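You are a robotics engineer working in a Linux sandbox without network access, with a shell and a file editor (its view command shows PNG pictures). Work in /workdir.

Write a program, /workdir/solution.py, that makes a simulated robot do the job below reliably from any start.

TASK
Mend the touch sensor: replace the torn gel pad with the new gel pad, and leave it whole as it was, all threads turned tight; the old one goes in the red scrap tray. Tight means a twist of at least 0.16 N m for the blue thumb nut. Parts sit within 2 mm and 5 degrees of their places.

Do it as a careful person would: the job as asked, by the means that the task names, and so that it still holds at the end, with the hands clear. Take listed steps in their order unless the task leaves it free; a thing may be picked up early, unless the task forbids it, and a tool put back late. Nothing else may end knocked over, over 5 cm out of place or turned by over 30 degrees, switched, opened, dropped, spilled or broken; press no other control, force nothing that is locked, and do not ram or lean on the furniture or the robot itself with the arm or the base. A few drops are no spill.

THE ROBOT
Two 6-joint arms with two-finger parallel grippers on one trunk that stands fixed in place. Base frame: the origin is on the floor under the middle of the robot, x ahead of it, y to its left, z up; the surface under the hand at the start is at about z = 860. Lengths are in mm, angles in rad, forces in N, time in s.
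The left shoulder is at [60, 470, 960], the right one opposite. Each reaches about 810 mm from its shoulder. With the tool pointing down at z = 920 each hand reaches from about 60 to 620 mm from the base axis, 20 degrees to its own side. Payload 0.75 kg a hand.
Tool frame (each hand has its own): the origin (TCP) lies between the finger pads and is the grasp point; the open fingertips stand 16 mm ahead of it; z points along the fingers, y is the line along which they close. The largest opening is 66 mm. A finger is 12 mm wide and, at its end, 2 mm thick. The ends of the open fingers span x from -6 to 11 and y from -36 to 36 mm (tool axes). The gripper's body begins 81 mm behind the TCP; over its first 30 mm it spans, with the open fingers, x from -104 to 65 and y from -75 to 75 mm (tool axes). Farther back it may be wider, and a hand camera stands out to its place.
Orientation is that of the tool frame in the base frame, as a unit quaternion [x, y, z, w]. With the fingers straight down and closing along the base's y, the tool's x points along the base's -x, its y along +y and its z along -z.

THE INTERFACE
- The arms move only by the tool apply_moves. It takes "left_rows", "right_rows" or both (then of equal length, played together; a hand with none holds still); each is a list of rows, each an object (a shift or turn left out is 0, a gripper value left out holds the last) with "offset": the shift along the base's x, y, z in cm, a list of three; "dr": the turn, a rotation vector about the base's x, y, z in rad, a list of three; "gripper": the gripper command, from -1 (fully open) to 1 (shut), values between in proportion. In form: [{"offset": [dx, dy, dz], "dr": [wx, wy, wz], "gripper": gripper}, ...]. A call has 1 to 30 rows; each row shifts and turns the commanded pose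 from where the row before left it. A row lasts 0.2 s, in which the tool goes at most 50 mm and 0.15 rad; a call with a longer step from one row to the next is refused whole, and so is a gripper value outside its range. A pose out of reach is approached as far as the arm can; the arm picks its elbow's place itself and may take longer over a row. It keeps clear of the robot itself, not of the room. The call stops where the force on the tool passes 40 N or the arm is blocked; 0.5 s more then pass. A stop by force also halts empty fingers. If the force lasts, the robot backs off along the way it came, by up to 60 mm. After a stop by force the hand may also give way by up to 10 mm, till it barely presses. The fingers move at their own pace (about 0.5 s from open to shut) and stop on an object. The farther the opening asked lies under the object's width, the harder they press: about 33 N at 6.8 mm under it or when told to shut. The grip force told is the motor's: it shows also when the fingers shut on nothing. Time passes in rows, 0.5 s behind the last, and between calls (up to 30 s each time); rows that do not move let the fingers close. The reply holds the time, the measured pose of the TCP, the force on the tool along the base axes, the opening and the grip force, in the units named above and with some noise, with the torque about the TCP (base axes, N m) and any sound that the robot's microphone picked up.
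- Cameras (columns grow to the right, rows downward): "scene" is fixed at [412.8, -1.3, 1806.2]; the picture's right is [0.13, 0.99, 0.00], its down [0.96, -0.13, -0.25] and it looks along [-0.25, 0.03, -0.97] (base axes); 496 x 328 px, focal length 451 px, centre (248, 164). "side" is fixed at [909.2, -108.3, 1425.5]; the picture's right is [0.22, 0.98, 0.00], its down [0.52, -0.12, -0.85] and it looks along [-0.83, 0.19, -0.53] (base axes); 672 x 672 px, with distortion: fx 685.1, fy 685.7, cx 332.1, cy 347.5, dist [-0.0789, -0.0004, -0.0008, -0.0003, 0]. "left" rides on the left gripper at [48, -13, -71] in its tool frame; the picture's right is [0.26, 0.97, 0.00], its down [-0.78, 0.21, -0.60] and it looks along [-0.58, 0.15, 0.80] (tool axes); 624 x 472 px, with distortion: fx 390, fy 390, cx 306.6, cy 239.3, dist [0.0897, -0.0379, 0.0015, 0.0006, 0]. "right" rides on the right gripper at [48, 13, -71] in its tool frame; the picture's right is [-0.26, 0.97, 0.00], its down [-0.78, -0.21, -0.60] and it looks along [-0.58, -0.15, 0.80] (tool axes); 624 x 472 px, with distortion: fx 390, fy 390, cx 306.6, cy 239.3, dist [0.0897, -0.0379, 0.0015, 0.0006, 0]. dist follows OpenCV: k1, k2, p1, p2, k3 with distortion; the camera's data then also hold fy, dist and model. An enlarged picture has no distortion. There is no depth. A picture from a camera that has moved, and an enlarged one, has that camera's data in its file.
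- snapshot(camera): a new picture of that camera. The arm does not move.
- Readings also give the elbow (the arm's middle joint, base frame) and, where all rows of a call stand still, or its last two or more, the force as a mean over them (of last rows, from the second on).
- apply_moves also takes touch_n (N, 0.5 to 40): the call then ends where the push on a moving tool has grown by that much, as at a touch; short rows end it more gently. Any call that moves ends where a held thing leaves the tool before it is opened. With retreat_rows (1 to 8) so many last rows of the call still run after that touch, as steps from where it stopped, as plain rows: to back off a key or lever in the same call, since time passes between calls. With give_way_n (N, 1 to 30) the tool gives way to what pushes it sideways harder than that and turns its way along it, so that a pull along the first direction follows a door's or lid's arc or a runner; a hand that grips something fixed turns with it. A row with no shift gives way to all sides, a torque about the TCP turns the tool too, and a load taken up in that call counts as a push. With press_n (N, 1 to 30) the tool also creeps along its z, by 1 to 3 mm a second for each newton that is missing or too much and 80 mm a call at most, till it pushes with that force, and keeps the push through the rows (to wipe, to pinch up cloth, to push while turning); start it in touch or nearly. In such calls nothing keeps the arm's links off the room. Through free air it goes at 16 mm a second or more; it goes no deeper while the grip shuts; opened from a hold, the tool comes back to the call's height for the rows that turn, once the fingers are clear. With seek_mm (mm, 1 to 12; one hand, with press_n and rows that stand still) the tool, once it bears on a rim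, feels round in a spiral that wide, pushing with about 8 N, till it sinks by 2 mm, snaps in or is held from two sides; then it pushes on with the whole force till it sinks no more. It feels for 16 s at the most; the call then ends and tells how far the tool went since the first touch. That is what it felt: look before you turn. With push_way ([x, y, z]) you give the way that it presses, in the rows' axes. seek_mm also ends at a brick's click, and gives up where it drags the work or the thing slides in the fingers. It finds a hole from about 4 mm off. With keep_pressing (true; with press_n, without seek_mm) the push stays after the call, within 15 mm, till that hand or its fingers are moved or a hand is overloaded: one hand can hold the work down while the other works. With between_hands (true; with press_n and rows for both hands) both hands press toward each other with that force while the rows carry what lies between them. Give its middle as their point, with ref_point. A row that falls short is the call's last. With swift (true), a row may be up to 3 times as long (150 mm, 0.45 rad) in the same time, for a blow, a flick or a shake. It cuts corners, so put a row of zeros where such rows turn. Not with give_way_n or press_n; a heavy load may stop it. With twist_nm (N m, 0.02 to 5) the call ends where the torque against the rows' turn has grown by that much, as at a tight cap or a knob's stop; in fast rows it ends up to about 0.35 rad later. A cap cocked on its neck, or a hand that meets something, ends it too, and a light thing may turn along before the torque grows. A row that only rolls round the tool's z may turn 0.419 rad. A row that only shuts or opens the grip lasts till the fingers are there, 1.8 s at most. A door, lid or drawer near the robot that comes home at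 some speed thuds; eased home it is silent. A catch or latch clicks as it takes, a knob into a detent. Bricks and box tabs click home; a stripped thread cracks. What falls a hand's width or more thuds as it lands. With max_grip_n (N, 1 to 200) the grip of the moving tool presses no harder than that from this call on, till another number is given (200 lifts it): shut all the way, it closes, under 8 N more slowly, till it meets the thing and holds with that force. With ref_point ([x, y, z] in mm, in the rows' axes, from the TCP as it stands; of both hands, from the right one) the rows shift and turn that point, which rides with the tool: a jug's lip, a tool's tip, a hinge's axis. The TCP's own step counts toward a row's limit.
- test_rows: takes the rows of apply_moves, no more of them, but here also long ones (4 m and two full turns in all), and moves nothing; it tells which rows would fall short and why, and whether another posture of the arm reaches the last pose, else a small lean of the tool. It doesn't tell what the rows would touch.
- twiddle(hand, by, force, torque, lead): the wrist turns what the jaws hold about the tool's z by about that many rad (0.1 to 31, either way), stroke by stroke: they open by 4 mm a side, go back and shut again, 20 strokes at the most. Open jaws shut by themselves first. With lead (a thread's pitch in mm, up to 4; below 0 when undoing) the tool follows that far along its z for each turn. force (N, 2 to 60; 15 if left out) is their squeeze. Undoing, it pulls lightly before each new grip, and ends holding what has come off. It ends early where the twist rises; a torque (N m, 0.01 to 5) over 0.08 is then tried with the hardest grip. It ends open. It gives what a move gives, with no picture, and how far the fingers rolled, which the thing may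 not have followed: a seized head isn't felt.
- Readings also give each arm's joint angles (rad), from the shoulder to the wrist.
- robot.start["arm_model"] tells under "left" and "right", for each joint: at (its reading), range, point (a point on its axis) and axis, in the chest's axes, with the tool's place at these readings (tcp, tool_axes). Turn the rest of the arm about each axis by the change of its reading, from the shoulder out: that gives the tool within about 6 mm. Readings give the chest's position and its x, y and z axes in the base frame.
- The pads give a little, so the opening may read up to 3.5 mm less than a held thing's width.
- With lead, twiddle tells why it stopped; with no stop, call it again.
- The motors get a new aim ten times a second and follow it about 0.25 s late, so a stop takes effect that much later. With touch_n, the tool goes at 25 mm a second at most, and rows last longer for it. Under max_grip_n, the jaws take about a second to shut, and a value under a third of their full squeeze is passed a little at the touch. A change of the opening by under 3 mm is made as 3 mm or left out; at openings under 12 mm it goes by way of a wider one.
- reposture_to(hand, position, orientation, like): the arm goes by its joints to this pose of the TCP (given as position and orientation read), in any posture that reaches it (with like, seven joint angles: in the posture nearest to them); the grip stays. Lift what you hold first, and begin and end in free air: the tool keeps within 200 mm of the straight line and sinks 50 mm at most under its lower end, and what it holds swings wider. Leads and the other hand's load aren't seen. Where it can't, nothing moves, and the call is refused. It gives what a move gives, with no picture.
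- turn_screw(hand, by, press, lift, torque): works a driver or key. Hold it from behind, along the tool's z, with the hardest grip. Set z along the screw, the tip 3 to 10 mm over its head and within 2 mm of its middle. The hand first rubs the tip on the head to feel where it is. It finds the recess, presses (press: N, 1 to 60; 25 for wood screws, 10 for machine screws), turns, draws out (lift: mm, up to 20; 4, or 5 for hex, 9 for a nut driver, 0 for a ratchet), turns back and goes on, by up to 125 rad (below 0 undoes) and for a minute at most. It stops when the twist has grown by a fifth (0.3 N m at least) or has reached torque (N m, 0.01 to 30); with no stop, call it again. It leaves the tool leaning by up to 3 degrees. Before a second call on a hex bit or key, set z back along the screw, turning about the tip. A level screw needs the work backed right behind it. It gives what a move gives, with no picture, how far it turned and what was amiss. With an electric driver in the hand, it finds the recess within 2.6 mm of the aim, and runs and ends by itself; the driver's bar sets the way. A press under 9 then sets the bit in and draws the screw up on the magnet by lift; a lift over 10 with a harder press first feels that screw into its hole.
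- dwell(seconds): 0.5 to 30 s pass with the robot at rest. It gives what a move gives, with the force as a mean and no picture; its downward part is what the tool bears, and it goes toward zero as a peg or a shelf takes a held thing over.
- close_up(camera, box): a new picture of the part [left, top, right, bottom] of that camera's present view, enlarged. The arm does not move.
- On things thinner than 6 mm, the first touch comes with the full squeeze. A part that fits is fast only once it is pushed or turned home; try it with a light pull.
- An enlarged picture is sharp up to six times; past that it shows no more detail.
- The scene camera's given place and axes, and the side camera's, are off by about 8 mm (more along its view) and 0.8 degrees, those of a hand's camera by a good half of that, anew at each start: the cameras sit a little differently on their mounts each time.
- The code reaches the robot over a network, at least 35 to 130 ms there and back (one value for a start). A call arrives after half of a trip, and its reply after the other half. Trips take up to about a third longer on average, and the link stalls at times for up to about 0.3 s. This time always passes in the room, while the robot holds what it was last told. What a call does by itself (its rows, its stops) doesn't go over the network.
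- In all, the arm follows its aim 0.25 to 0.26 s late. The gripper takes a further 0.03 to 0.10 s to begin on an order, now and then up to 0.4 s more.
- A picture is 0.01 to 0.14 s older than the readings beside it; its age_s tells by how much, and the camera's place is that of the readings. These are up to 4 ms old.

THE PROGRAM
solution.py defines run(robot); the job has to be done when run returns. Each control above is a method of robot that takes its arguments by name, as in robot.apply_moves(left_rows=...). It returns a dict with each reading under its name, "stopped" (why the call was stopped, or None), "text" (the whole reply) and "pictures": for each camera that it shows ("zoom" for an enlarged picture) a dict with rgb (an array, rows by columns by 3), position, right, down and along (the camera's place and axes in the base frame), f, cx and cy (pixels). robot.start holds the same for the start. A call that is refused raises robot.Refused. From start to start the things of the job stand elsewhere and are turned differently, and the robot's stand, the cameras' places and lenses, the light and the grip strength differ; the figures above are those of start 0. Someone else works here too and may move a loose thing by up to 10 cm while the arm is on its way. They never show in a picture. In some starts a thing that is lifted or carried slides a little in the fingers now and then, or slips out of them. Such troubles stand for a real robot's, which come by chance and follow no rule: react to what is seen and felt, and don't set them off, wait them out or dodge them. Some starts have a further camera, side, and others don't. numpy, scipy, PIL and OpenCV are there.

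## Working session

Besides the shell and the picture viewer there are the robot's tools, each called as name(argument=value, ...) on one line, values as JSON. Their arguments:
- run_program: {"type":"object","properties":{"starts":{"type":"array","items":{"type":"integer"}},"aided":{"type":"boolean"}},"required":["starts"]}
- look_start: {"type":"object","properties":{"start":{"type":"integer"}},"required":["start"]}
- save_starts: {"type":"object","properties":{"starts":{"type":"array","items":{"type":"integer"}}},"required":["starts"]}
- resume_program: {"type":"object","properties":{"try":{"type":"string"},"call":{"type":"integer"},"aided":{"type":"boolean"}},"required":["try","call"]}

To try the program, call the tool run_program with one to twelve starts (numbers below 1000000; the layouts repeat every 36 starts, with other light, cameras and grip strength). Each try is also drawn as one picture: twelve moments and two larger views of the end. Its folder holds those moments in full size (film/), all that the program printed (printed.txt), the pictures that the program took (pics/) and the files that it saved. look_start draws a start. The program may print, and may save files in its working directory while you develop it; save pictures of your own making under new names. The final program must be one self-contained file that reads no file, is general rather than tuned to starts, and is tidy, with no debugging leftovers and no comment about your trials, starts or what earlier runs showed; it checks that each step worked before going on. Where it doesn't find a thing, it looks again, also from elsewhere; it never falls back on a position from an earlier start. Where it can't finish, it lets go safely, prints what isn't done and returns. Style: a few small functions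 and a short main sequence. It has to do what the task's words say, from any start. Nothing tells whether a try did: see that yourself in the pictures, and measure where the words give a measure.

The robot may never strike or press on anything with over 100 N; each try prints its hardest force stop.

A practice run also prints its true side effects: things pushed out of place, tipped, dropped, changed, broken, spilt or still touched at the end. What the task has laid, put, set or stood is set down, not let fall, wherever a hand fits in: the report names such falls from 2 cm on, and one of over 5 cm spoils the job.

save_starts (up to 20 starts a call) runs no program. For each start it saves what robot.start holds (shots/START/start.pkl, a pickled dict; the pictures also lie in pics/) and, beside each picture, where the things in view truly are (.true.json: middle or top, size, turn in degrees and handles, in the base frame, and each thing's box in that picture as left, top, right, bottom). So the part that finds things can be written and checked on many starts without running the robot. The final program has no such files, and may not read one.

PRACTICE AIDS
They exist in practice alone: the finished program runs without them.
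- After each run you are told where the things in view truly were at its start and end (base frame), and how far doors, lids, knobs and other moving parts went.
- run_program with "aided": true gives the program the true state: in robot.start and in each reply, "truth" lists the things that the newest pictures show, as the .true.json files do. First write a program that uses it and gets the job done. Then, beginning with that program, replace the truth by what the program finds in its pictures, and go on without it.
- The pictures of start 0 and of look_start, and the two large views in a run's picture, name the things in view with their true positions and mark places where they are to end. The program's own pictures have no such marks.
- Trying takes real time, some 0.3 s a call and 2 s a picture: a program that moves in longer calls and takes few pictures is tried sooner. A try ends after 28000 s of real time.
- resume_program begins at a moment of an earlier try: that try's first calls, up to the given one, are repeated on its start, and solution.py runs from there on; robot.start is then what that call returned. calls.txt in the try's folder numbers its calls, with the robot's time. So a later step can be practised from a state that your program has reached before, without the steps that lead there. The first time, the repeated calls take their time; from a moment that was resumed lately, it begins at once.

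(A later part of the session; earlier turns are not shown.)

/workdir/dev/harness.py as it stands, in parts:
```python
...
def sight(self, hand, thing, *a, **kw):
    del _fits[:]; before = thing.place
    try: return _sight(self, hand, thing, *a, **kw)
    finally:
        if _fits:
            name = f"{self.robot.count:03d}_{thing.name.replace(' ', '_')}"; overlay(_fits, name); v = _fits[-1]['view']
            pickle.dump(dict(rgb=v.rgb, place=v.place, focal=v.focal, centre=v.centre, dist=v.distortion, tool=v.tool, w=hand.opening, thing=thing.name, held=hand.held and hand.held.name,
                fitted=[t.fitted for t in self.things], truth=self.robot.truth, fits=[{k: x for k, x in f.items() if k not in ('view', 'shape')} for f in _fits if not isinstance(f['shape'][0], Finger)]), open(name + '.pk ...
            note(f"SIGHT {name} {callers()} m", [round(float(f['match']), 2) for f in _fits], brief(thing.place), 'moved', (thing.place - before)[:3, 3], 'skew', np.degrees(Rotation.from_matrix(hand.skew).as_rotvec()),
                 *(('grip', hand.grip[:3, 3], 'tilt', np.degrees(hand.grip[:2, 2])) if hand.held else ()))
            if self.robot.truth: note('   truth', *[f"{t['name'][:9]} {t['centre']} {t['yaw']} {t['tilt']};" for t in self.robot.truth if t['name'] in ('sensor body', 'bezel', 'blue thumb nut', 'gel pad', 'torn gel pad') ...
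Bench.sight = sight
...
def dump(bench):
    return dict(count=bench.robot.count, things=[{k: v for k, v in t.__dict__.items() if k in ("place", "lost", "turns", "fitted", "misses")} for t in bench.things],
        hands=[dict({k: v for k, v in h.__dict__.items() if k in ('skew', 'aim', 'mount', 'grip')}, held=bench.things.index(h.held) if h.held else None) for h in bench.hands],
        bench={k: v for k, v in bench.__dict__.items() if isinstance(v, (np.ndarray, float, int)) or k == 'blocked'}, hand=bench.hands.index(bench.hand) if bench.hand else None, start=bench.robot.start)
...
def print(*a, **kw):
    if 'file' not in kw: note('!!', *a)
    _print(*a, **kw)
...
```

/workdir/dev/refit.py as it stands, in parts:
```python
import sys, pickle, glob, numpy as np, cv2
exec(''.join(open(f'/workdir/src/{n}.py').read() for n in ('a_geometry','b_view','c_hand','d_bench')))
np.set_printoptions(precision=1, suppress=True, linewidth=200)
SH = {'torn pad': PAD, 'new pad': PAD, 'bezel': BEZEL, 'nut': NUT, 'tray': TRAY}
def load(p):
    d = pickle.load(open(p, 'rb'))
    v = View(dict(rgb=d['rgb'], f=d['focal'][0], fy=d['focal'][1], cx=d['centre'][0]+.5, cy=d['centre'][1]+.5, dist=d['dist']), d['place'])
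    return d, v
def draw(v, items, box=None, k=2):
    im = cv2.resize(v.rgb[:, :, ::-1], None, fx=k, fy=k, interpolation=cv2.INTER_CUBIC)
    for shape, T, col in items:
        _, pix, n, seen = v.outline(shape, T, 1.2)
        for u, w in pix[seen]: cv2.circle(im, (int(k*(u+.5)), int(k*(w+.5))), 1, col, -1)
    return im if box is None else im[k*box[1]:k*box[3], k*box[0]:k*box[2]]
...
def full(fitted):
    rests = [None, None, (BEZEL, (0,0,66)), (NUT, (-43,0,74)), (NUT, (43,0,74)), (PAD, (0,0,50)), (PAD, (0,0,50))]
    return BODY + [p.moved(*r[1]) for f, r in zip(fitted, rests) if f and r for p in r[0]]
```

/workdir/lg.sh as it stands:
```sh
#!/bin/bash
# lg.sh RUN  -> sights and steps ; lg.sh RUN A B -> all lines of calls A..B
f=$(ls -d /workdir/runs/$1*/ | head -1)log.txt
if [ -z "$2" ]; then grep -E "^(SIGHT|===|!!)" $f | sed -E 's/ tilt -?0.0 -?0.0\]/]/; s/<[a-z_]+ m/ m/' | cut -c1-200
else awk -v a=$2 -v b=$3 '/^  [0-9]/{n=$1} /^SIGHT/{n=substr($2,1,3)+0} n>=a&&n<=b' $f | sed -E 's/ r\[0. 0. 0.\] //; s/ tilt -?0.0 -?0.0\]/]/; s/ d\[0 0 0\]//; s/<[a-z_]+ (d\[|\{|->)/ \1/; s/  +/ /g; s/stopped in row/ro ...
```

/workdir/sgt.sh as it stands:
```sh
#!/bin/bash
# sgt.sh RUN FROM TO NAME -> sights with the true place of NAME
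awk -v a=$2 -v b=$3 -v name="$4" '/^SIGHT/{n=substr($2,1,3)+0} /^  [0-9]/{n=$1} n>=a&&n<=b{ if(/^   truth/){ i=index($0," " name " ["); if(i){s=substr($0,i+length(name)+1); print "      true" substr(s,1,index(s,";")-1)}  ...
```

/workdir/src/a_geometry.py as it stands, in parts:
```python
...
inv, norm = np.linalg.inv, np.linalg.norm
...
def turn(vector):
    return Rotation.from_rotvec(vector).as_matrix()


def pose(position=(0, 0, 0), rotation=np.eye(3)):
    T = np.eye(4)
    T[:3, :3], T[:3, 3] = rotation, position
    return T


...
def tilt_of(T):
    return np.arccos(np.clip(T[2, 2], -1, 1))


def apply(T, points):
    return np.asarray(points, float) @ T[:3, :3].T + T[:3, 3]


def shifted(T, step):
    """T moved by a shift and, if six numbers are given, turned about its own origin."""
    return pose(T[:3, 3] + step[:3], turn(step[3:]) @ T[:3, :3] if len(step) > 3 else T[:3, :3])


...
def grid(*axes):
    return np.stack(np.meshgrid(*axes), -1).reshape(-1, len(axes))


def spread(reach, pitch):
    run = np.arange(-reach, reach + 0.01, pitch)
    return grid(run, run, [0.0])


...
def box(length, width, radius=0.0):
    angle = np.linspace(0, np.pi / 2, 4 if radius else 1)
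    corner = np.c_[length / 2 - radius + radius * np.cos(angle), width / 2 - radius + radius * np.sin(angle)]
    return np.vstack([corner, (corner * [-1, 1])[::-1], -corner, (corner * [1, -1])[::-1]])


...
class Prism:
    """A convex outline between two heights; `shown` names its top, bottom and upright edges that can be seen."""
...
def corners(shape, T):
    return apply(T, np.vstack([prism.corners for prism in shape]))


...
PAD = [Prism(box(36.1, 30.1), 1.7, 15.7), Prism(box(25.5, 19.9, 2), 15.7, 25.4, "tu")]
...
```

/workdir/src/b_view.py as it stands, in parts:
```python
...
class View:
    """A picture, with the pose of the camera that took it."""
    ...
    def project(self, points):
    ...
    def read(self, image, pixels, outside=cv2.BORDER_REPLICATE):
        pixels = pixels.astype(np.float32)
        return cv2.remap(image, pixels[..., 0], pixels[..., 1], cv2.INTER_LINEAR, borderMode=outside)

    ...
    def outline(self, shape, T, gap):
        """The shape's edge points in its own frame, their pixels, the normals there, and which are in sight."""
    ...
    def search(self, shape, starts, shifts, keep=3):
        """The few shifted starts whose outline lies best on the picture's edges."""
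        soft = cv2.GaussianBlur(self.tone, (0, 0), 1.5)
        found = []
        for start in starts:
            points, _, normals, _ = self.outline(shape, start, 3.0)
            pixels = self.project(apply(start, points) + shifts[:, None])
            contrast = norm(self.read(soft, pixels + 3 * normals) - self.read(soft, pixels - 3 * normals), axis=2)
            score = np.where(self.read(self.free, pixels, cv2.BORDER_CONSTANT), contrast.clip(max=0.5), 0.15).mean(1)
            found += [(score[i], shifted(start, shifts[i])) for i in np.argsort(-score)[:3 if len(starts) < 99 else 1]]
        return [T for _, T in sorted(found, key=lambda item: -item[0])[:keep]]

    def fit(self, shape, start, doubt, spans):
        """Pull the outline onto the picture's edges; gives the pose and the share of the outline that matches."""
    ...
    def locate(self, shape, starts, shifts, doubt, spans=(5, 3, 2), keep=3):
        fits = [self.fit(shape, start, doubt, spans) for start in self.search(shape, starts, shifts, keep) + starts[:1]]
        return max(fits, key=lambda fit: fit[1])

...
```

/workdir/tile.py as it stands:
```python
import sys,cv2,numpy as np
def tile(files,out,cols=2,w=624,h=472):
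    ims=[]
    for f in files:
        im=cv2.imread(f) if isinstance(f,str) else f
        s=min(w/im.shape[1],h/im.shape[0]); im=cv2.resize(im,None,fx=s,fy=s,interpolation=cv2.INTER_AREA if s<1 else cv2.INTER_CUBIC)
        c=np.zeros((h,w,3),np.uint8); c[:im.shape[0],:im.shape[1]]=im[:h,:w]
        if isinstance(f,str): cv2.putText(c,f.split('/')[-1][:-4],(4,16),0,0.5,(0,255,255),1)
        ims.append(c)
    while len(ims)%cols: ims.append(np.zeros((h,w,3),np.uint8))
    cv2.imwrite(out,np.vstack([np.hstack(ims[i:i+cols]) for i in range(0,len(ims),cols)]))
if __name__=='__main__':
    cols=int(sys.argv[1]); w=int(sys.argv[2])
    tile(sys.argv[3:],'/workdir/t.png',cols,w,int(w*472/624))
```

View /workdir/t.png

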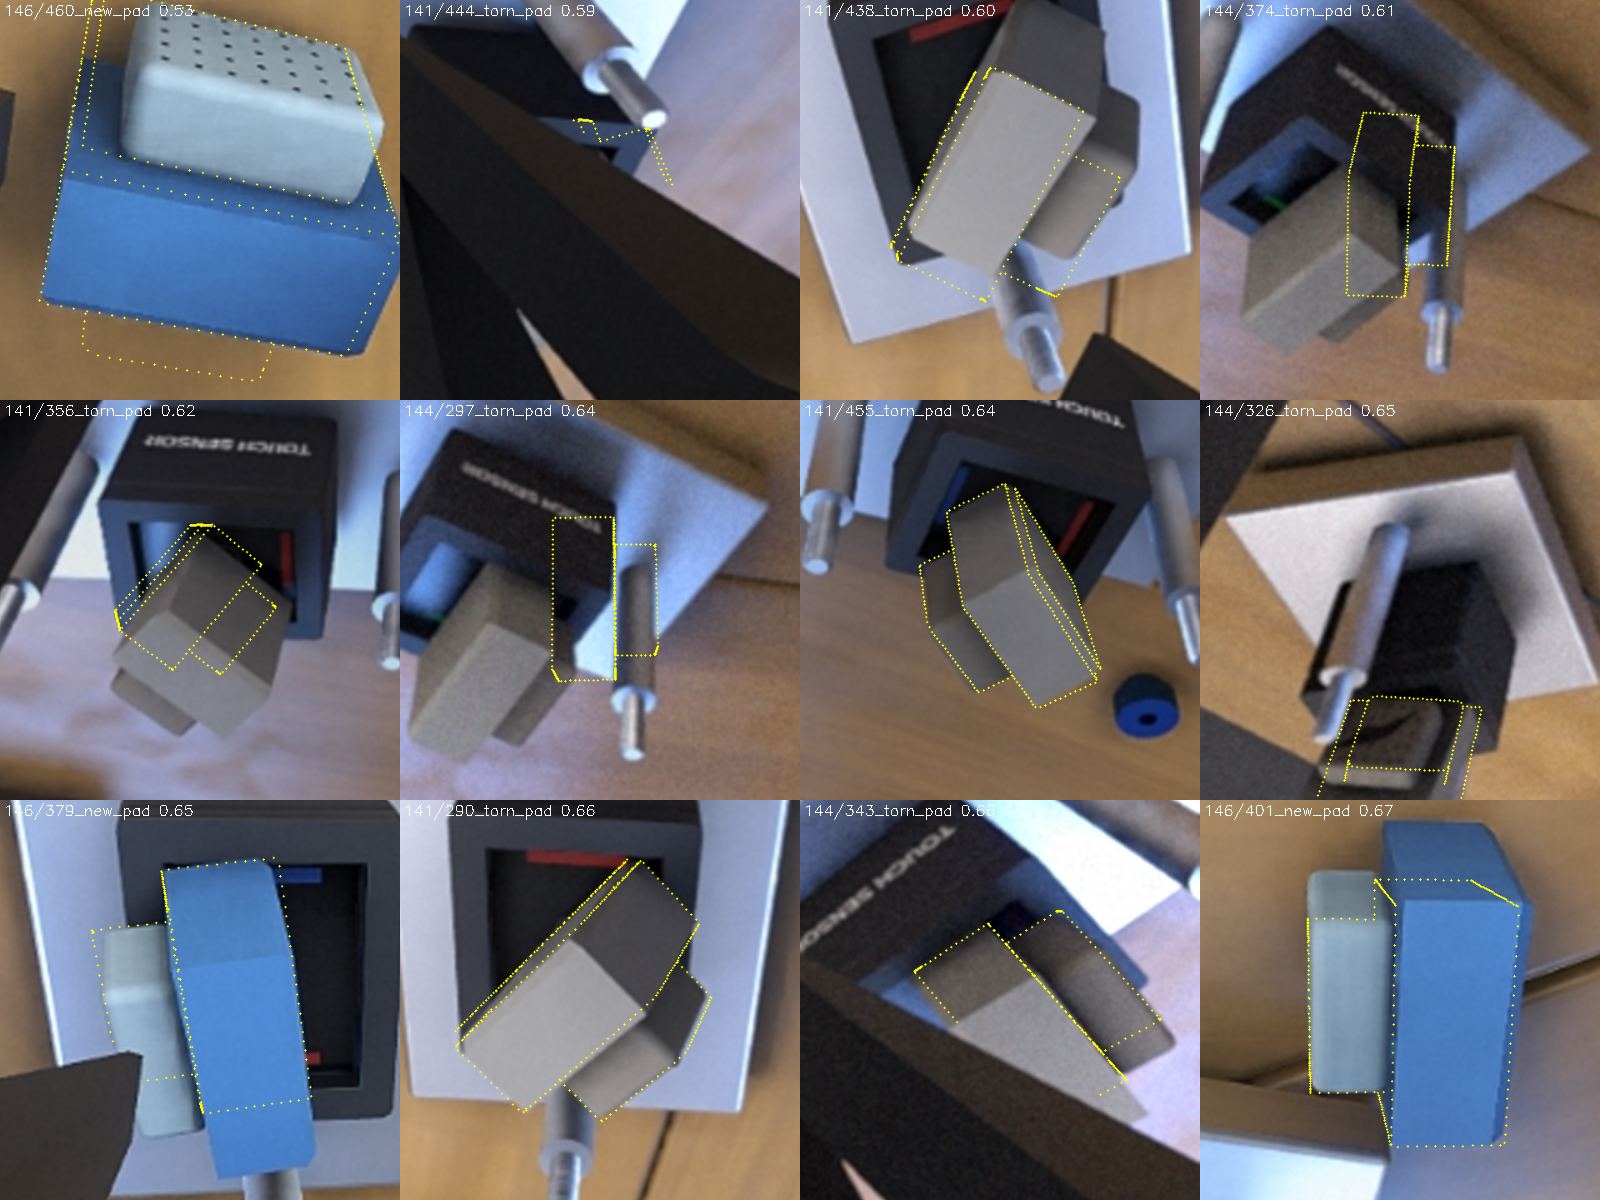

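```bash
cd /workdir && cat > /tmp/u6.py <<'E'
exec(open('/workdir/dev/refit.py').read())
P2=[Prism(box(36.1, 30.1), 1.5, 15.8), Prism(box(25.5, 19.9, 2), 15.8, 26, "tu"), Prism(box(33.6,27.6),-.3,1.5,"")]
R=[r for r in pickle.load(open('/tmp/padtrue.pkl','rb')) if r[3]['tilt']>5]
G={}
for p,T,m,t in R:
    d,v=load(p); v.place=d['fits'][-1]['place']; v.free=d['fits'][0]['free'].copy()
    n=v.outline(P2,T,1.2)[3].sum()
    G.setdefault((p[14:17],tuple(t['centre']),t['yaw'],t['tilt']),[]).append((n*(2*m-1)*(norm(apply(T,[0,0,13.5])-t['centre'])<18),p,v,T,t))
out=[]; ims=[]
for k,g in G.items():
    best=max(g,key=lambda x:x[0])[3]
    for _,p,v,T,t in g:
        st=[shifted(best,np.r_[0,0,0,w]) for w in grid(*[[-.07,0,.07]]*3)]
        T,m=v.locate(P2,st,grid(*[np.arange(-24,24.1,2)]*2,[-8,0,8]),np.repeat([8,.08],3),(7,5,3,2,2),10)
        o=v.outline(P2,T,1.2); out.append((p,T,m,t,o[3].mean()))
        u,w=v.project(apply(T,[[0,0,13]]))[0].astype(int); u=np.clip(u,70,554); w=np.clip(w,70,402)
        c=cv2.resize(draw(v,[(P2,T,(0,255,255))],(u-70,w-70,u+70,w+70),2),(170,170),interpolation=cv2.INTER_AREA); cv2.putText(c,p[14:21]+f" {m:.2f} {o[3].sum()}",(3,12),0,.4,(255,255,255),1); ims.append(c)
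pickle.dump(out,open('/tmp/padtrue2.pkl','wb'))
while len(ims)%10: ims.append(ims[0]*0)
cv2.imwrite('t.png',np.vstack([np.hstack(ims[i:i+10]) for i in range(0,len(ims),10)]))
E
time python3 /tmp/u6.py
```

```text
real	0m39.903s
user	0m41.343s
sys	0m1.957s
```

View /workdir/t.png

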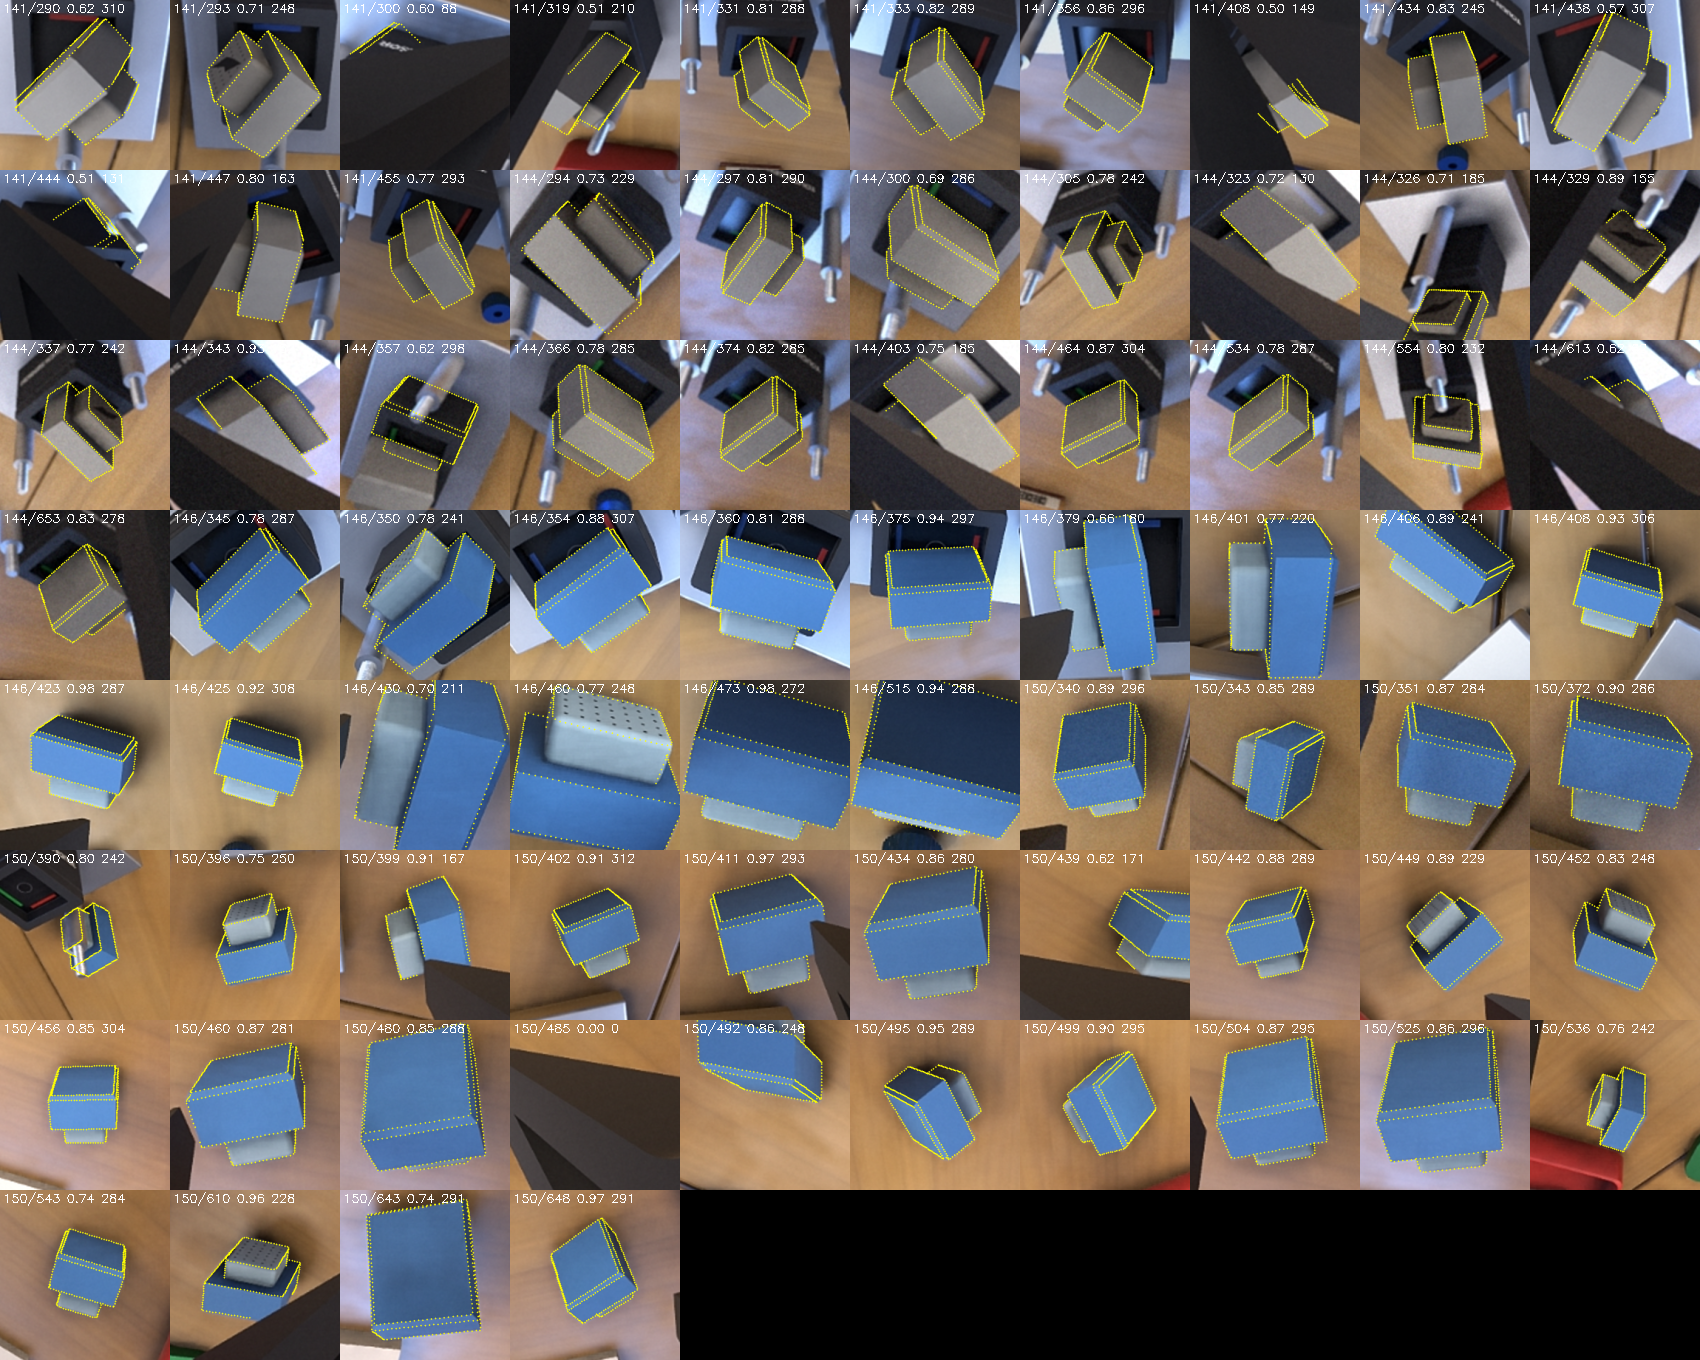

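```bash
cd /workdir && cat > /tmp/u7.py <<'E'
exec(open('/workdir/dev/refit.py').read())
import time
cv2.setNumThreads(1)
P2=[Prism(box(36.1, 30.1), 1.5, 15.8), Prism(box(25.5, 19.9, 2), 15.8, 26, "tu"), Prism(box(33.6,27.6),-.3,1.5,"")]
R=[r for r in pickle.load(open('/tmp/padtrue2.pkl','rb')) if r[4]>.93 and r[0][14:21] not in('144/357',)]
R=[r for i,r in enumerate(R) if r[0][14:17] in('141','144') or r[1][2,3]>900 or i%3==0]
def search(self, shape, starts, shifts, keep, wide):
    soft = cv2.GaussianBlur(self.tone, (0, 0), wide/2)
    found = []
    for start in starts:
        points, _, normals, _ = self.outline(shape, start, 3.0)
        pixels = self.project(apply(start, points) + shifts[:, None])
        contrast = norm(self.read(soft, pixels + wide * normals) - self.read(soft, pixels - wide * normals), axis=2)
        score = np.where(self.read(self.free, pixels, cv2.BORDER_CONSTANT), contrast.clip(max=CLIP), 0.15).mean(1)
        i=score.argmax(); found.append((score[i], shifted(start, shifts[i])))
    return [T for _, T in sorted(found, key=lambda item: -item[0])[:keep]]
def same(v,A,B):
    a,b=apply(A,[0,0,13]),apply(B,[0,0,13]); ray=b-v.place[:3,3]; ray/=norm(ray); d=a-b
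    ang=min(norm(Rotation.from_matrix(A[:3,:3].T@B[:3,:3]@turn([0,0,k])).as_rotvec()) for k in(0,np.pi))
    return norm(d-ray*(d@ray))<5 and abs(d@ray)<15 and ang<.22
wide,N,CLIP=float(sys.argv[1]),int(sys.argv[2]),float(sys.argv[3]); rng=np.random.default_rng(0); out=[]; t0=time.time()
for p,T0,m0,t,_ in R:
    d,v=load(p); v.place=d['fits'][-1]['place']; v.free=d['fits'][0]['free'].copy()
    c=apply(T0,[0,0,13])+rng.uniform(-1,1,3)*[10,10,5]
    starts=[pose(c,r)@pose((0,0,-13)) for r in Rotation.random(N,random_state=0).as_matrix()]
    shifts=grid(*[np.arange(-18,18.1,3)]*2,[-8,8])
    F=[]
    for s in search(v,P2,starts,shifts,60,wide):
        T,m=v.fit(P2,s,np.repeat([10,.2],3),(10,7,5,3,2,2)); F.append((m,v.outline(P2,T,1.2)[3].sum(),same(v,T,T0),T))
    out.append((p,F))
pickle.dump(out,open(f'/tmp/u7_{wide}_{N}_{CLIP}.pkl','wb'))
for keep in (24,60):
    print(sys.argv[1:],keep,'n',len(out),'found',sum(any(f[2] for f in F[:keep]) for _,F in out),'bymatch',sum(max(F[:keep],key=lambda f:f[0])[2] for _,F in out),'evid',sum(max(F[:keep],key=lambda f:(f[0]-.5)*f[1])[2] for _,F in out),'evid3',sum(max(F[:keep],key=lambda f:(f[0]-.3)*f[1])[2] for _,F in out), round((time.time()-t0)/len(out),1),'s')
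E
export OMP_NUM_THREADS=1 OPENBLAS_NUM_THREADS=1; (python3 /tmp/u7.py 3 900 .5; python3 /tmp/u7.py 3 900 .25) & (python3 /tmp/u7.py 5 900 .5; python3 /tmp/u7.py 5 900 .25); wait
```

```text
['3', '900', '.5'] 24 n 35 found 12 bymatch 10 evid 9 evid3 9 3.7 s
['3', '900', '.5'] 60 n 35 found 19 bymatch 14 evid 13 evid3 14 3.7 s
['5', '900', '.5'] 24 n 35 found 14 bymatch 11 evid 11 evid3 11 3.7 s
['5', '900', '.5'] 60 n 35 found 18 bymatch 15 evid 16 evid3 16 3.7 s
['3', '900', '.25'] 24 n 35 found 24 bymatch 22 evid 21 evid3 22 3.7 s
['3', '900', '.25'] 60 n 35 found 30 bymatch 26 evid 24 evid3 24 3.7 s
['5', '900', '.25'] 24 n 35 found 22 bymatch 20 evid 20 evid3 20 3.6 s
['5', '900', '.25'] 60 n 35 found 29 bymatch 24 evid 23 evid3 24 3.6 s
```

```bash
cd /workdir && sed -i 's|        score = np.where|        if TAN: way=normals[:,::-1]*[1,-1]; contrast = contrast - TAN*norm(self.read(soft, pixels + wide * way) - self.read(soft, pixels - wide * way), axis=2)\n        score = np.where|; s|contrast.clip(max=CLIP), 0.15)|contrast.clip(0,CLIP), 0.3*CLIP)|; s|^wide,N,CLIP=|TAN=float(sys.argv[4]); wide,N,CLIP=|; s|{CLIP}.pkl|{CLIP}_{TAN}.pkl|' /tmp/u7.py; export OMP_NUM_THREADS=1 OPENBLAS_NUM_THREADS=1; (python3 /tmp/u7.py 3 900 .15 0; python3 /tmp/u7.py 3 900 .25 1;  python3 /tmp/u7.py 4 900 .15 1) & (python3 /tmp/u7.py 3 2500 .2 0; python3 /tmp/u7.py 3 900 .15 1); wait
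```

```text
['3', '900', '.15', '0'] 24 n 35 found 26 bymatch 22 evid 22 evid3 22 3.7 s
['3', '900', '.15', '0'] 60 n 35 found 32 bymatch 27 evid 24 evid3 25 3.7 s
['3', '900', '.25', '1'] 24 n 35 found 23 bymatch 21 evid 21 evid3 19 4.4 s
['3', '900', '.25', '1'] 60 n 35 found 27 bymatch 24 evid 24 evid3 23 4.4 s
['3', '2500', '.2', '0'] 24 n 35 found 28 bymatch 26 evid 26 evid3 26 8.7 s
['3', '2500', '.2', '0'] 60 n 35 found 33 bymatch 28 evid 27 evid3 27 8.7 s
['4', '900', '.15', '1'] 24 n 35 found 22 bymatch 21 evid 20 evid3 20 4.6 s
['4', '900', '.15', '1'] 60 n 35 found 28 bymatch 26 evid 26 evid3 24 4.6 s
['3', '900', '.15', '1'] 24 n 35 found 25 bymatch 24 evid 24 evid3 23 4.5 s
['3', '900', '.15', '1'] 60 n 35 found 27 bymatch 25 evid 25 evid3 24 4.5 s
```

```bash
cd /workdir && cat > /tmp/u8.py <<'E'
exec(open('/workdir/dev/refit.py').read())
src=open('/workdir/src/b_view.py').read()
import re, types
def variant(clip,fill):
    g=dict(globals()); exec(src.replace('contrast.clip(max=0.5), 0.15',f'contrast.clip(max={clip}), {fill}'),g); return g['View'].search
S={'a':variant(.5,.15),'b':variant(.2,.06),'c':variant(.25,.1)}
files=sorted(glob.glob('runs/028_start*/[0-9]*.pkl')); rng=np.random.default_rng(0); files=list(rng.choice(files,330,replace=False))
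res={k:[] for k in S}; names=[]
for p in files:
    d,v=load(p)
    for i,f in enumerate(d['fits'][:2 if d['held'] else 1]):
        name=d['held'] if d['held'] and i==0 else d['thing']
        if f['match']<.6 or len(f['starts'])>20: continue
        shape=SH.get(name) or full(d['fitted']); v.place=f['place']; v.free=f['free']
        big=abs(f['shifts']).max()
        if big<5: continue
        off=np.r_[rng.uniform(-.6,.6,2)*big*(not(d['held'] and i==0)),0]
        starts=[shifted(s,off) for s in f['starts']]
        for k,fn in S.items():
            View.search=fn; T,m=v.locate(shape,starts,f['shifts'],f['doubt'],(12,8,5,3,2) if big>20 else (5,3,2)); res[k].append(m-f['match'])
        names.append((p,name))
for k,r in res.items(): r=np.array(r); print(k,len(r),(r<-.05).sum(),(r<-.15).sum(),(r>.05).sum(),[names[i] for i in np.where(r<-.15)[0]][:6])
E
export OMP_NUM_THREADS=1 OPENBLAS_NUM_THREADS=1; python3 /tmp/u8.py & cat > /tmp/u9.py <<'E'
exec(open('/workdir/dev/refit.py').read())
R={r[0]:r for r in pickle.load(open('/tmp/padtrue2.pkl','rb'))}
for p,F in pickle.load(open('/tmp/u7_3.0_900_0.15_0.0.pkl','rb')):
    b=max(F,key=lambda f:f[0])
    if not b[2]: print(p[14:21],f"{b[0]:.2f} n{b[1]} true {R[p][2]:.2f}",apply(b[3],[0,0,13])-apply(R[p][1],[0,0,13]),'tilt',np.degrees(tilt_of(b[3])).round(), 'low', corners(PAD,b[3])[:,2].min().round()-860)
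E
python3 /tmp/u9.py; wait
```

```text
141/290 0.60 n219 true 0.62 [ 9.4 10.  -7.2] tilt 85.0 low 52.0
141/293 0.64 n318 true 0.71 [-8.1  6.9 -5.6] tilt 106.0 low 44.0
141/438 0.58 n190 true 0.57 [-3.3  7.8  6.6] tilt 101.0 low 67.0
141/455 0.72 n229 true 0.77 [ -6.6 -15.   -6.8] tilt 98.0 low 44.0
144/300 0.70 n317 true 0.69 [-1.8  1.5 13.5] tilt 63.0 low 56.0
144/534 0.75 n319 true 0.78 [-34.4  -0.5   3.1] tilt 127.0 low 50.0
146/350 0.75 n243 true 0.78 [-1.  -3.3  3.5] tilt 94.0 low 61.0
146/379 0.71 n181 true 0.66 [-3.3 -4.5 12.1] tilt 89.0 low 60.0
a 365 61 10 8 [(np.str_('runs/028_start119/056_sensor.pkl'), 'sensor'), (np.str_('runs/028_start126/604_sensor.pkl'), 'sensor'), (np.str_('runs/028_start124/016_sensor.pkl'), 'sensor'), (np.str_('runs/028_start133/603_sensor.pkl'), 'sensor'), (np.str_('runs/028_start126/555_sensor.pkl'), 'sensor'), (np.str_('runs/028_start125/237_sensor.pkl'), 'sensor')]
b 365 61 9 9 [(np.str_('runs/028_start119/056_sensor.pkl'), 'sensor'), (np.str_('runs/028_start126/604_sensor.pkl'), 'sensor'), (np.str_('runs/028_start124/016_sensor.pkl'), 'sensor'), (np.str_('runs/028_start126/555_sensor.pkl'), 'sensor'), (np.str_('runs/028_start125/237_sensor.pkl'), 'sensor'), (np.str_('runs/028_start118/066_sensor.pkl'), 'sensor')]
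c 365 61 9 9 [(np.str_('runs/028_start119/056_sensor.pkl'), 'sensor'), (np.str_('runs/028_start126/604_sensor.pkl'), 'sensor'), (np.str_('runs/028_start124/016_sensor.pkl'), 'sensor'), (np.str_('runs/028_start126/555_sensor.pkl'), 'sensor'), (np.str_('runs/028_start125/237_sensor.pkl'), 'sensor'), (np.str_('runs/028_start118/066_sensor.pkl'), 'sensor')]
```

```bash
cd /workdir && grep -E "^!! (Trouble|Not)|^===" runs/033_start140/log.txt | cut -c1-120 | tail -12; ./sgt.sh 033_start140 395 520 bezel | cut -c1-200 | head -40
```

```text
=== STEP 4 put the torn pad in the tray (call 311)
=== STEP 5 fit the new pad (call 342)
!! Trouble: TEST DROP new pad at [390.  164.8  97.6]
=== STEP 6 put the bezel on (call 420)
!! Trouble: the bezel does not go in
!! Trouble: the bezel does not go in
!! Trouble: the bezel does not go in
!! Trouble: the bezel does not go in
=== STEP 7 screw the nuts on tight (call 577)
!! Trouble: TEST DROP nut at [403.5 280.8 134. ]
=== STEP 8 put the sensor back (call 943)
=== END (call 943)

398_sensor look<offer m [0.77, 0.92] [387.2 169.4 0.4 yaw 92.0] grip [2.2 0.3 24.8] tilt [1.4 -1.5] true [293.0, 315.0, 864.0] -36.0 0
402_sensor offer<fit m [0.83, 0.93] [384.9 169.2 0.3 yaw 92.2] grip [2.4 0.1 24.4] tilt [1.2 -1.2] true [293.0, 315.0, 864.0] -36.0 0
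408_sensor offer<fit m [0.85, 0.95] [385.1 169.4 0.1 yaw 92.4] grip [2.3 0.2 24.7] tilt [0.8 -1.3] true [293.0, 315.0, 864.0] -36.0 0
420_sensor check_seat<check_seat m [0.81] [386.0 169.0 0.4 yaw 92.6] true [293.0, 315.0, 864.0] -36.0 0
420_seat new pad m 0.8 0.96 off [0.1 -0.1 0.4] tilt [-1.5 -0.2]
425_bezel look<rr m [0.81] [290.1 310.3 -1.9 yaw 145.9] true [293.0, 315.0, 864.0] -36.0 0
430_bezel rr<take m [0.97] [291.8 315.3 -0.4 yaw 147.1] true [293.0, 315.0, 864.0] -36.0 0
441_sensor look<offer m [0.97, 0.82] [387.6 169.5 0.5 yaw 91.8] grip [-0.3 0.2 17.6] tilt [2. -1.] true [360.0, 205.0, 994.0] 3.0 1
445_sensor offer<fit m [0.95, 0.84] [388.4 166.4 0.9 yaw 91.7] grip [-0.3 0.1 17.6] tilt [2. -0.6] true [421.0, 167.0, 973.0] -90.0 2
452_sensor offer<fit m [0.96, 0.58] [387.9 165.8 0.9 yaw 91.8] grip [-0.3 0.1 17.6] tilt [2.2 -1.4] true [389.0, 164.0, 960.0] -90.0 3
!! Trouble: the bezel does not go in
467_sensor look<offer m [0.98, 0.83] [387.3 169.4 0.1 yaw 91.8] grip [-0.2 0. 17. ] tilt [2.7 -0.8] true [365.0, 196.0, 996.0] 0.0 3
471_sensor offer<fit m [0.98, 0.93] [388.5 166.5 1.1 yaw 91.7] grip [-0.3 -0. 17.2] tilt [2.7 -0.1] true [422.0, 166.0, 979.0] -90.0 1
477_sensor offer<fit m [0.97, 0.65] [388.1 166.1 1.1 yaw 91.6] grip [-0.4 0.1 17.3] tilt [3. -0.9] true [389.0, 165.0, 960.0] -90.0 2
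!! Trouble: the bezel does not go in
493_sensor look<offer m [0.94, 0.78] [387.2 169.4 -0.4 yaw 91.8] grip [-0.1 -0.1 16.4] tilt [2.3 -0.2] true [367.0, 197.0, 994.0] -1.0 4
497_sensor offer<fit m [0.96, 0.89] [388.8 166.4 1.5 yaw 91.5] grip [-0.2 -0.1 16.5] tilt [2.3 0.3] true [422.0, 166.0, 976.0] -91.0 1
509_sensor offer<fit m [0.98, 0.64] [387.8 166.5 1.4 yaw 91.5] grip [-0.3 -0.1 16.6] tilt [2.3 0.2] true [390.0, 164.0, 960.0] -90.0 1
!! Trouble: the bezel does not go in
```

```bash
cd /workdir && ./lg.sh 033_start140 452 462 230; echo; ./lg.sh 033_start140 562 577 230; grep -A1 "SIGHT 452" runs/033_start140/log.txt | tail -1; python3 tile.py 2 800 runs/033_start140/452_sensor.jpg runs/033_start140/477_sensor.jpg
```

```text
SIGHT 452_sensor offer<fit<attempt m [0.96, 0.58] [387.9 165.8 0.9 yaw 91.8] moved [-0.5 -0.6 0. ] skew [ 2.6 -0.5 -0. ] grip [-0.3 0.1 17.6] tilt [ 2.2 -1.4]
 truth sensor bo [389.0, 168.0, 900.0] -90.0 0; gel pad [389.0, 167.0, 923.0] -90.0 0; bezel [389.0, 164.0, 960.0] -90.0 3; blue thum [414.0, 298.0, 866.0] -77.0 0; blue thum [280.0, 145.0, 866.0] -125.0 0; torn gel [379.0, 25.0, 
 453 t562 l offer<fit d[0. 0. 0.] r[ 0. 0. -0.1] -> p[388.4 165.9 97.3] z[-5.2 2.4] q-0.83 f[ 4.6 -5.1 0. ] tz-0.02 w43.2 g33.0 
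 454 t562 l glide<offer d[ 0.2 -0.7 -5.7] -> p[388. 165.7 92.7] z[-5. 2.3] q-0.83 f[ 4.8 -4. 0.3] tz-0.02 w43.2 g32.6 
 455 t563 l glide<offer d[ 0.5 -0.6 -4. ] -> p[388.2 165. 91.2] z[-4.8 2. ] q-0.83 f[ 4.4 -3.7 0.4] tz-0.01 w43.2 g32.4 
 456 t564 l glide<offer d[ 0.3 -0.1 -4. ] -> p[389.4 164.2 90.2] z[-4.5 1.8] q-0.83 f[ 2. -2.5 1. ] tz-0.05 w43.2 g33.2 
 457 t565 l glide<offer d[-0.5 0.5 -2.2] -> p[389. 164.8 87.4] z[-4.6 1.8] q-0.83 f[ 3.1 -1.6 0.8] tz-0.02 w43.2 g33.0 
 458 t566 l touch_down<fit d[ 0. 0. -37.]{'touch_n': 5} -> p[388.9 164.9 82.8] z[-4.3 1.5] q-0.83 f[-1.1 1.2 0.1] tz0.00 w43.2 g32.8 row 5 the force on the tool changed by as much as was asked; the commanded pose now lies on the r
 459 t568 l touch_down<fit d[ 0. 0. -32.4]{'touch_n': 5} -> p[389. 164.8 82.8] z[-4.1 1.4] q-0.83 f[-0.6 0.5 0.5] tz0.01 w43.2 g33.4 row 4 the force on the tool changed by as much as was asked; the commanded pose now lies on the r
 460 t585 l fit<attempt d[0. 0. 0.]{'press_n': 8, 'seek_mm': 3} -> p[385.8 166.6 82.3] z[-3.6 0.8] q-0.84 f[ 5.8 -5.6 9. ] tz0.04 w43.2 g32.7 the left tool went since the first touch: [-2.6, 1.7, -0.2]
 461 t586 l touch_down<fit d[ 0. 0. -31.9]{'touch_n': 5} -> p[385.4 166.7 82.3] z[-3.4 0.7] q-0.84 f[-1.9 1.4 -2.1] tz-0.03 w43.2 g32.4 row 4 the force on the tool changed by as much as was asked; the commanded pose now lies on th
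!! Trouble: the bezel does not go in

 562 t732 l glide<offer d[ 0.5 -0.1 -0.6] -> p[387.3 167.5 96.8] z[ 0.4 -5.5] q-0.84 f[ 3.6 -2.1 0.1] tz-0.02 w43.2 g32.5 
 563 t732 l glide<offer d[ 0.5 -0.1 -0.7] -> p[387.4 167.4 96.8] z[ 0.5 -5.6] q-0.84 f[ 1.2 0.2 -0.4] tz-0.01 w43.2 g32.4 
 564 t733 l glide<offer d[ 0.5 -0.1 -0.7] -> p[387.5 167.3 96.9] z[ 0.5 -5.6] q-0.84 f[ 1.3 -0.5 -0.6] tz-0.03 w43.2 g32.6 
SIGHT 565_sensor offer<fit<attempt m [0.96, 0.84] [388.3 167.8 1.8 yaw 91.4] moved [-0.6 1.6 -0. ] skew [ 2.3 -0.7 0. ] grip [ 0.2 -0.1 16.2] tilt [-1.8 0.7]
 truth sensor bo [389.0, 168.0, 900.0] -90.0 0; gel pad [389.0, 167.0, 923.0] -90.0 0; bezel [389.0, 164.0, 960.0] -90.0 3; blue thum [414.0, 298.0, 866.0] -77.0 0; blue thum [280.0, 145.0, 866.0] -125.0 0; torn gel [379.0, 25.0, 
 566 t734 l offer<fit d[0. 0. 0.] r[ 0. 0. -0.2] -> p[387.5 167.3 97. ] z[ 0.5 -5.6] q-0.84 f[ 1.1 0. -1.3] tz-0.01 w43.2 g32.1 
 567 t735 l glide<offer d[ 0.1 1.1 -5.7] -> p[388.8 166.1 96.3] z[ 0.9 -6. ] q-0.85 f[ 2.2 -1.9 0.3] tz-0.01 w43.2 g32.4 
 568 t736 l glide<offer d[-0.8 1.9 -5.4] -> p[387.8 167.4 90.3] z[ 1. -5.9] q-0.85 f[ 1.5 -2.4 -0.2] tz0.03 w43.2 g32.4 
 569 t737 l glide<offer d[-0.1 1. -2.7] -> p[387.6 168.7 86.2] z[ 0.8 -5.9] q-0.85 f[ 3.1 -2.4 0.4] tz0.02 w43.2 g32.9 
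 570 t738 l touch_down<fit d[ 0. 0. -36.2]{'touch_n': 5} -> p[387.6 169.5 81.7] z[ 1. -6.1] q-0.86 f[-1.8 0.6 -0.2] tz-0.01 w43.2 g32.3 row 5 the force on the tool changed by as much as was asked; the commanded pose now lies on th
 571 t740 l touch_down<fit d[ 0. 0. -31.7]{'touch_n': 5} -> p[387.1 169.8 81.7] z[ 0.9 -6. ] q-0.86 f[-2.5 1.1 -1.2] tz0.00 w43.2 g32.5 row 3 the force on the tool changed by as much as was asked; the commanded pose now lies on th
 572 t744 l fit<attempt d[0. 0. 0.]{'press_n': 8, 'seek_mm': 3} -> p[386.7 172.5 76.2] z[ 1.5 -6.8] q-0.86 f[ 1.1 -0.7 3.9] tz0.02 w43.2 g32.8 the left tool went since the first touch: [-1.5, 3.4, -5.4] | row 1 it sank and bears a
 573 t746 l touch_down<fit d[ 0. 0. -26.2]{'touch_n': 5} -> p[387.1 172.1 67.3] z[ 2.1 -7.2] q-0.86 f[-0.4 0.1 1.4] tz0.08 w43.2 g32.8 row 7 the force on the tool changed by as much as was asked; the commanded pose now lies on the
 574 t747 l jaws<open_up<let_go{'max_grip_n': 200} -> p[386.5 173.1 67.2] z[ 2. -6.8] q-0.86 f[-0.8 0.6 -0.7] tz-0.01 w56.0 g0.0 
 575 t748 l open_up<let_go d[-2.5 3.4 34.7] -> p[382.2 176.3 93.3] z[ 0.7 -6. ] q-0.85 f[ 0.5 -0.4 -2.1] tz0.00 w56.0 g0.0 
 576 t750 l jaws<open_up -> p[382.7 176.5 94.2] z[ 0.9 -6. ] q-0.85 f[ 1.8 -1.7 -2. ] tz-0.03 w66.1 g0.1 
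SIGHT 577_sensor check_seat<check_seat<fit m [0.83] [388.2 168.2 0.4 yaw 91.6] moved [-0.1 0.4 -1.5] skew [ 2.8 -0.1 -0. ]
 truth sensor bo [389.0, 168.0, 900.0] -90.0 0; gel pad [389.0, 168.0, 923.0] -90.0 0; bezel [389.0, 168.0, 930.0] -90.0 0; blue thum [414.0, 298.0, 866.0] -77.0 0; blue thum [280.0, 145.0, 866.0] -125.0 0; torn gel [379.0, 25.0, 
SIGHT 577_seat bezel m 0.89 0.89 off [ 0. 0. -0.1] tilt [ 0.1 -0.2]
=== STEP 7 screw the nuts on tight (call 577)
   truth sensor bo [389.0, 168.0, 900.0] -90.0 0; gel pad [389.0, 167.0, 923.0] -90.0 0; bezel [389.0, 164.0, 960.0] -90.0 3; blue thum [414.0, 298.0, 866.0] -77.0 0; blue thum [280.0, 145.0, 866.0] -125.0 0; torn gel  [379.0, 25.0, 877.0] -55.0 0;
```

View /workdir/t.png

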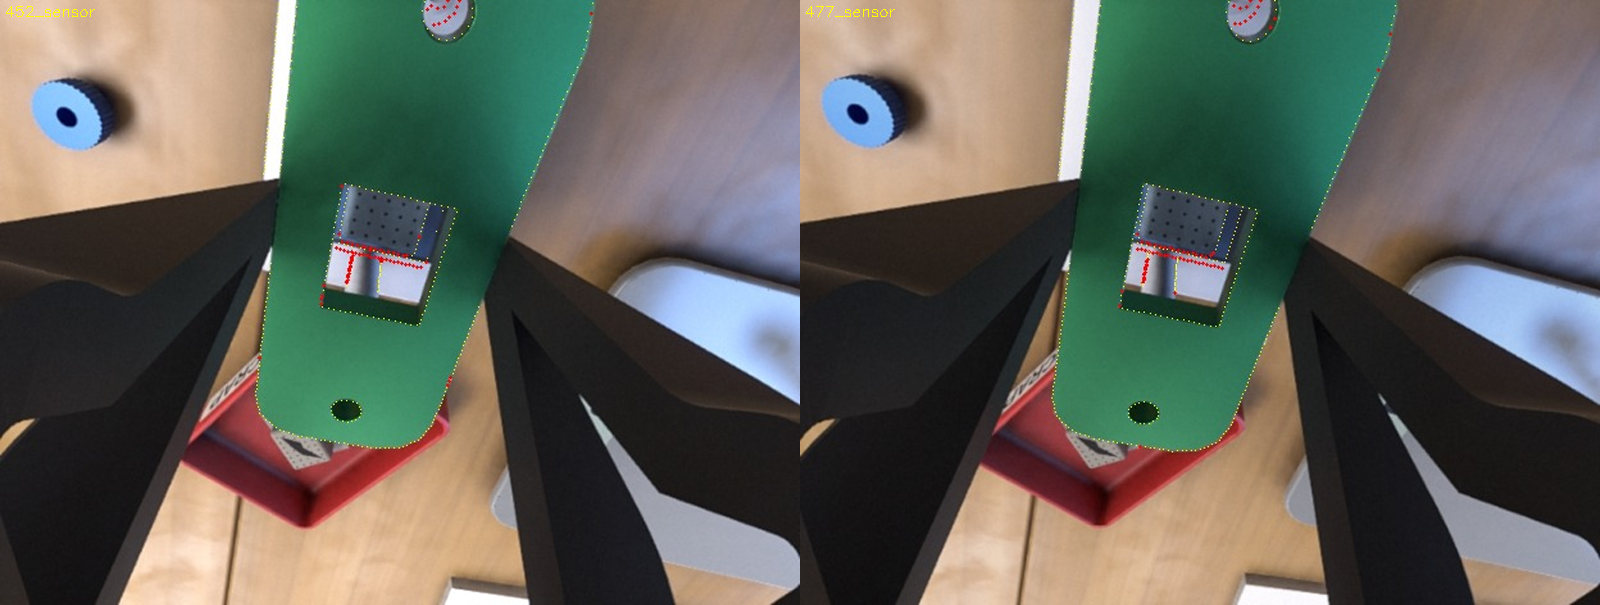

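```bash
cd /workdir && cat > /tmp/u10.py <<'E'
exec(open('/workdir/dev/refit.py').read().replace("for n in ('a_geometry','b_view','c_hand','d_bench')))","for n in ('a_geometry','b_view','c_hand','d_bench')).replace('contrast.clip(max=0.5), 0.15','contrast.clip(max=0.2), 0.06'))"))
for p in sorted(glob.glob('runs/02[78]_start*/[0-9]*_sensor.pkl')+glob.glob('runs/033_start*/[0-9]*_sensor.pkl')):
    d,v=load(p)
    if not d['held'] or len(d['fits'])<2 or abs(d['fits'][1]['shifts']).max()>2: continue
    f=d['fits'][1]; v.place=f['place']; v.free=f['free']; shape=full(d['fitted'])
    if d['held']=='nut' and (d['fitted'][3] or d['fitted'][4]): shape=[q for q in shape]
    T0,m0=v.locate(shape,f['starts'],f['shifts'],f['doubt'],(4,3,2))
    T,m=v.locate(shape,f['starts'],spread(4.5,.75),f['doubt'],(4,3,2))
    dd=(inv(T0)@T)[:3,3]
    tr=''
    if d['truth']:
        s=[t for t in d['truth'] if t['name']=='sensor body'][0]; b=[t for t in d['truth'] if t['name']=={'bezel':'bezel','new pad':'gel pad'}.get(d['held'])]
        if b:
            mid=apply(d['fits'][0]['T'],[0,0,4 if d['held']=='bezel' else 13]); rel=np.subtract(b[0]['centre'],s['centre'])[:2]
            tr=f"err old {(mid-T0[:3,3])[:2]-rel} new {(mid-T[:3,3])[:2]-rel}"
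    if d['held']=='bezel' or norm(dd)>.4: print(p[5:-11],d['held'],f"{m0:.2f}->{m:.2f} n{v.outline(shape,T,1.2)[3].sum()}",dd,'from start',(inv(f['starts'][0])@T)[:2,3],tr)
E
python3 /tmp/u10.py
```

```text
027_start73/362 bezel 0.72->0.71 n207 [ 0. -0.  0.] from start [0.7 0.3] 
027_start86/427 bezel 0.98->0.98 n212 [-0.  0. -0.] from start [-1.7  0.3] 
027_start96/374 bezel 0.90->0.90 n164 [0. 0. 0.] from start [0.1 0.3] 
027_start99/458 bezel 0.90->0.89 n188 [-0.  0.  0.] from start [0.8 0.3] 
027_start99/541 bezel 0.85->0.85 n202 [ 0. -0.  0.] from start [0.9 0.2] 
028_start117/371 bezel 0.85->0.86 n208 [0. 0. 0.] from start [-0.3 -0.2] 
028_start118/471 bezel 0.76->0.76 n140 [0. 0. 0.] from start [-0.9 -0.2] 
028_start119/395 bezel 0.89->0.91 n199 [-0.  0. -0.] from start [-2.7  0.4] 
028_start121/549 bezel 0.81->0.77 n185 [-0.1  0.  -0. ] from start [ 0.6 -0.2] 
028_start123/354 bezel 0.72->0.71 n150 [-0.1 -0.  -0. ] from start [1.7 0.3] 
028_start125/446 bezel 0.88->0.88 n217 [-0. -0. -0.] from start [ 0.1 -0.6] 
028_start126/450 bezel 0.87->0.84 n166 [ 0.1 -0.   0. ] from start [-1.1 -0. ] 
028_start130/419 bezel 0.89->0.89 n183 [0. 0. 0.] from start [-0.6  0.1] 
028_start131/476 bezel 0.74->0.50 n144 [-2.6  0.   0. ] from start [-0.3 -0.5] 
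028_start133/449 bezel 0.70->0.70 n204 [-0.8 -0.  -0. ] from start [-0.8 -0.3] 
028_start137/364 bezel 0.90->0.90 n166 [-0. -0.  0.] from start [-1.   0.7] 
033_start134/405 bezel 0.75->0.75 n227 [-0. -0.  0.] from start [ 0.6 -0.1] err old [-0.3 -0. ] new [-0.3 -0. ]
033_start140/452 bezel 0.58->0.57 n186 [ 0. -0.  0.] from start [-0.6  0.5] err old [0.7 2.6] new [0.7 2.6]
033_start140/477 bezel 0.76->0.75 n204 [ 0.4 -0.  -0. ] from start [1.4 0.5] err old [0.4 0.2] new [ 0.4 -0.2]
033_start140/509 bezel 0.74->0.65 n195 [-1.3 -0.   0. ] from start [0.2 1. ] err old [0.2 0.5] new [0.1 1.8]
033_start140/535 bezel 0.69->0.72 n195 [ 0.9 -0.   0. ] from start [1.9 0.6] err old [0.  1.5] new [0.  0.6]
033_start140/565 bezel 0.84->0.84 n193 [ 0. -0.  0.] from start [1.7 0.5] err old [0.  0.4] new [-0.   0.4]
033_start143/387 bezel 0.74->0.74 n164 [0. 0. 0.] from start [0.6 0.2] err old [-0.2 -0.6] new [-0.2 -0.6]
033_start147/510 bezel 0.74->0.79 n152 [ 0.4  0.  -0. ] from start [ 1.3 -0.7] err old [-0.2  0.1] new [-0.4 -0.3]
```

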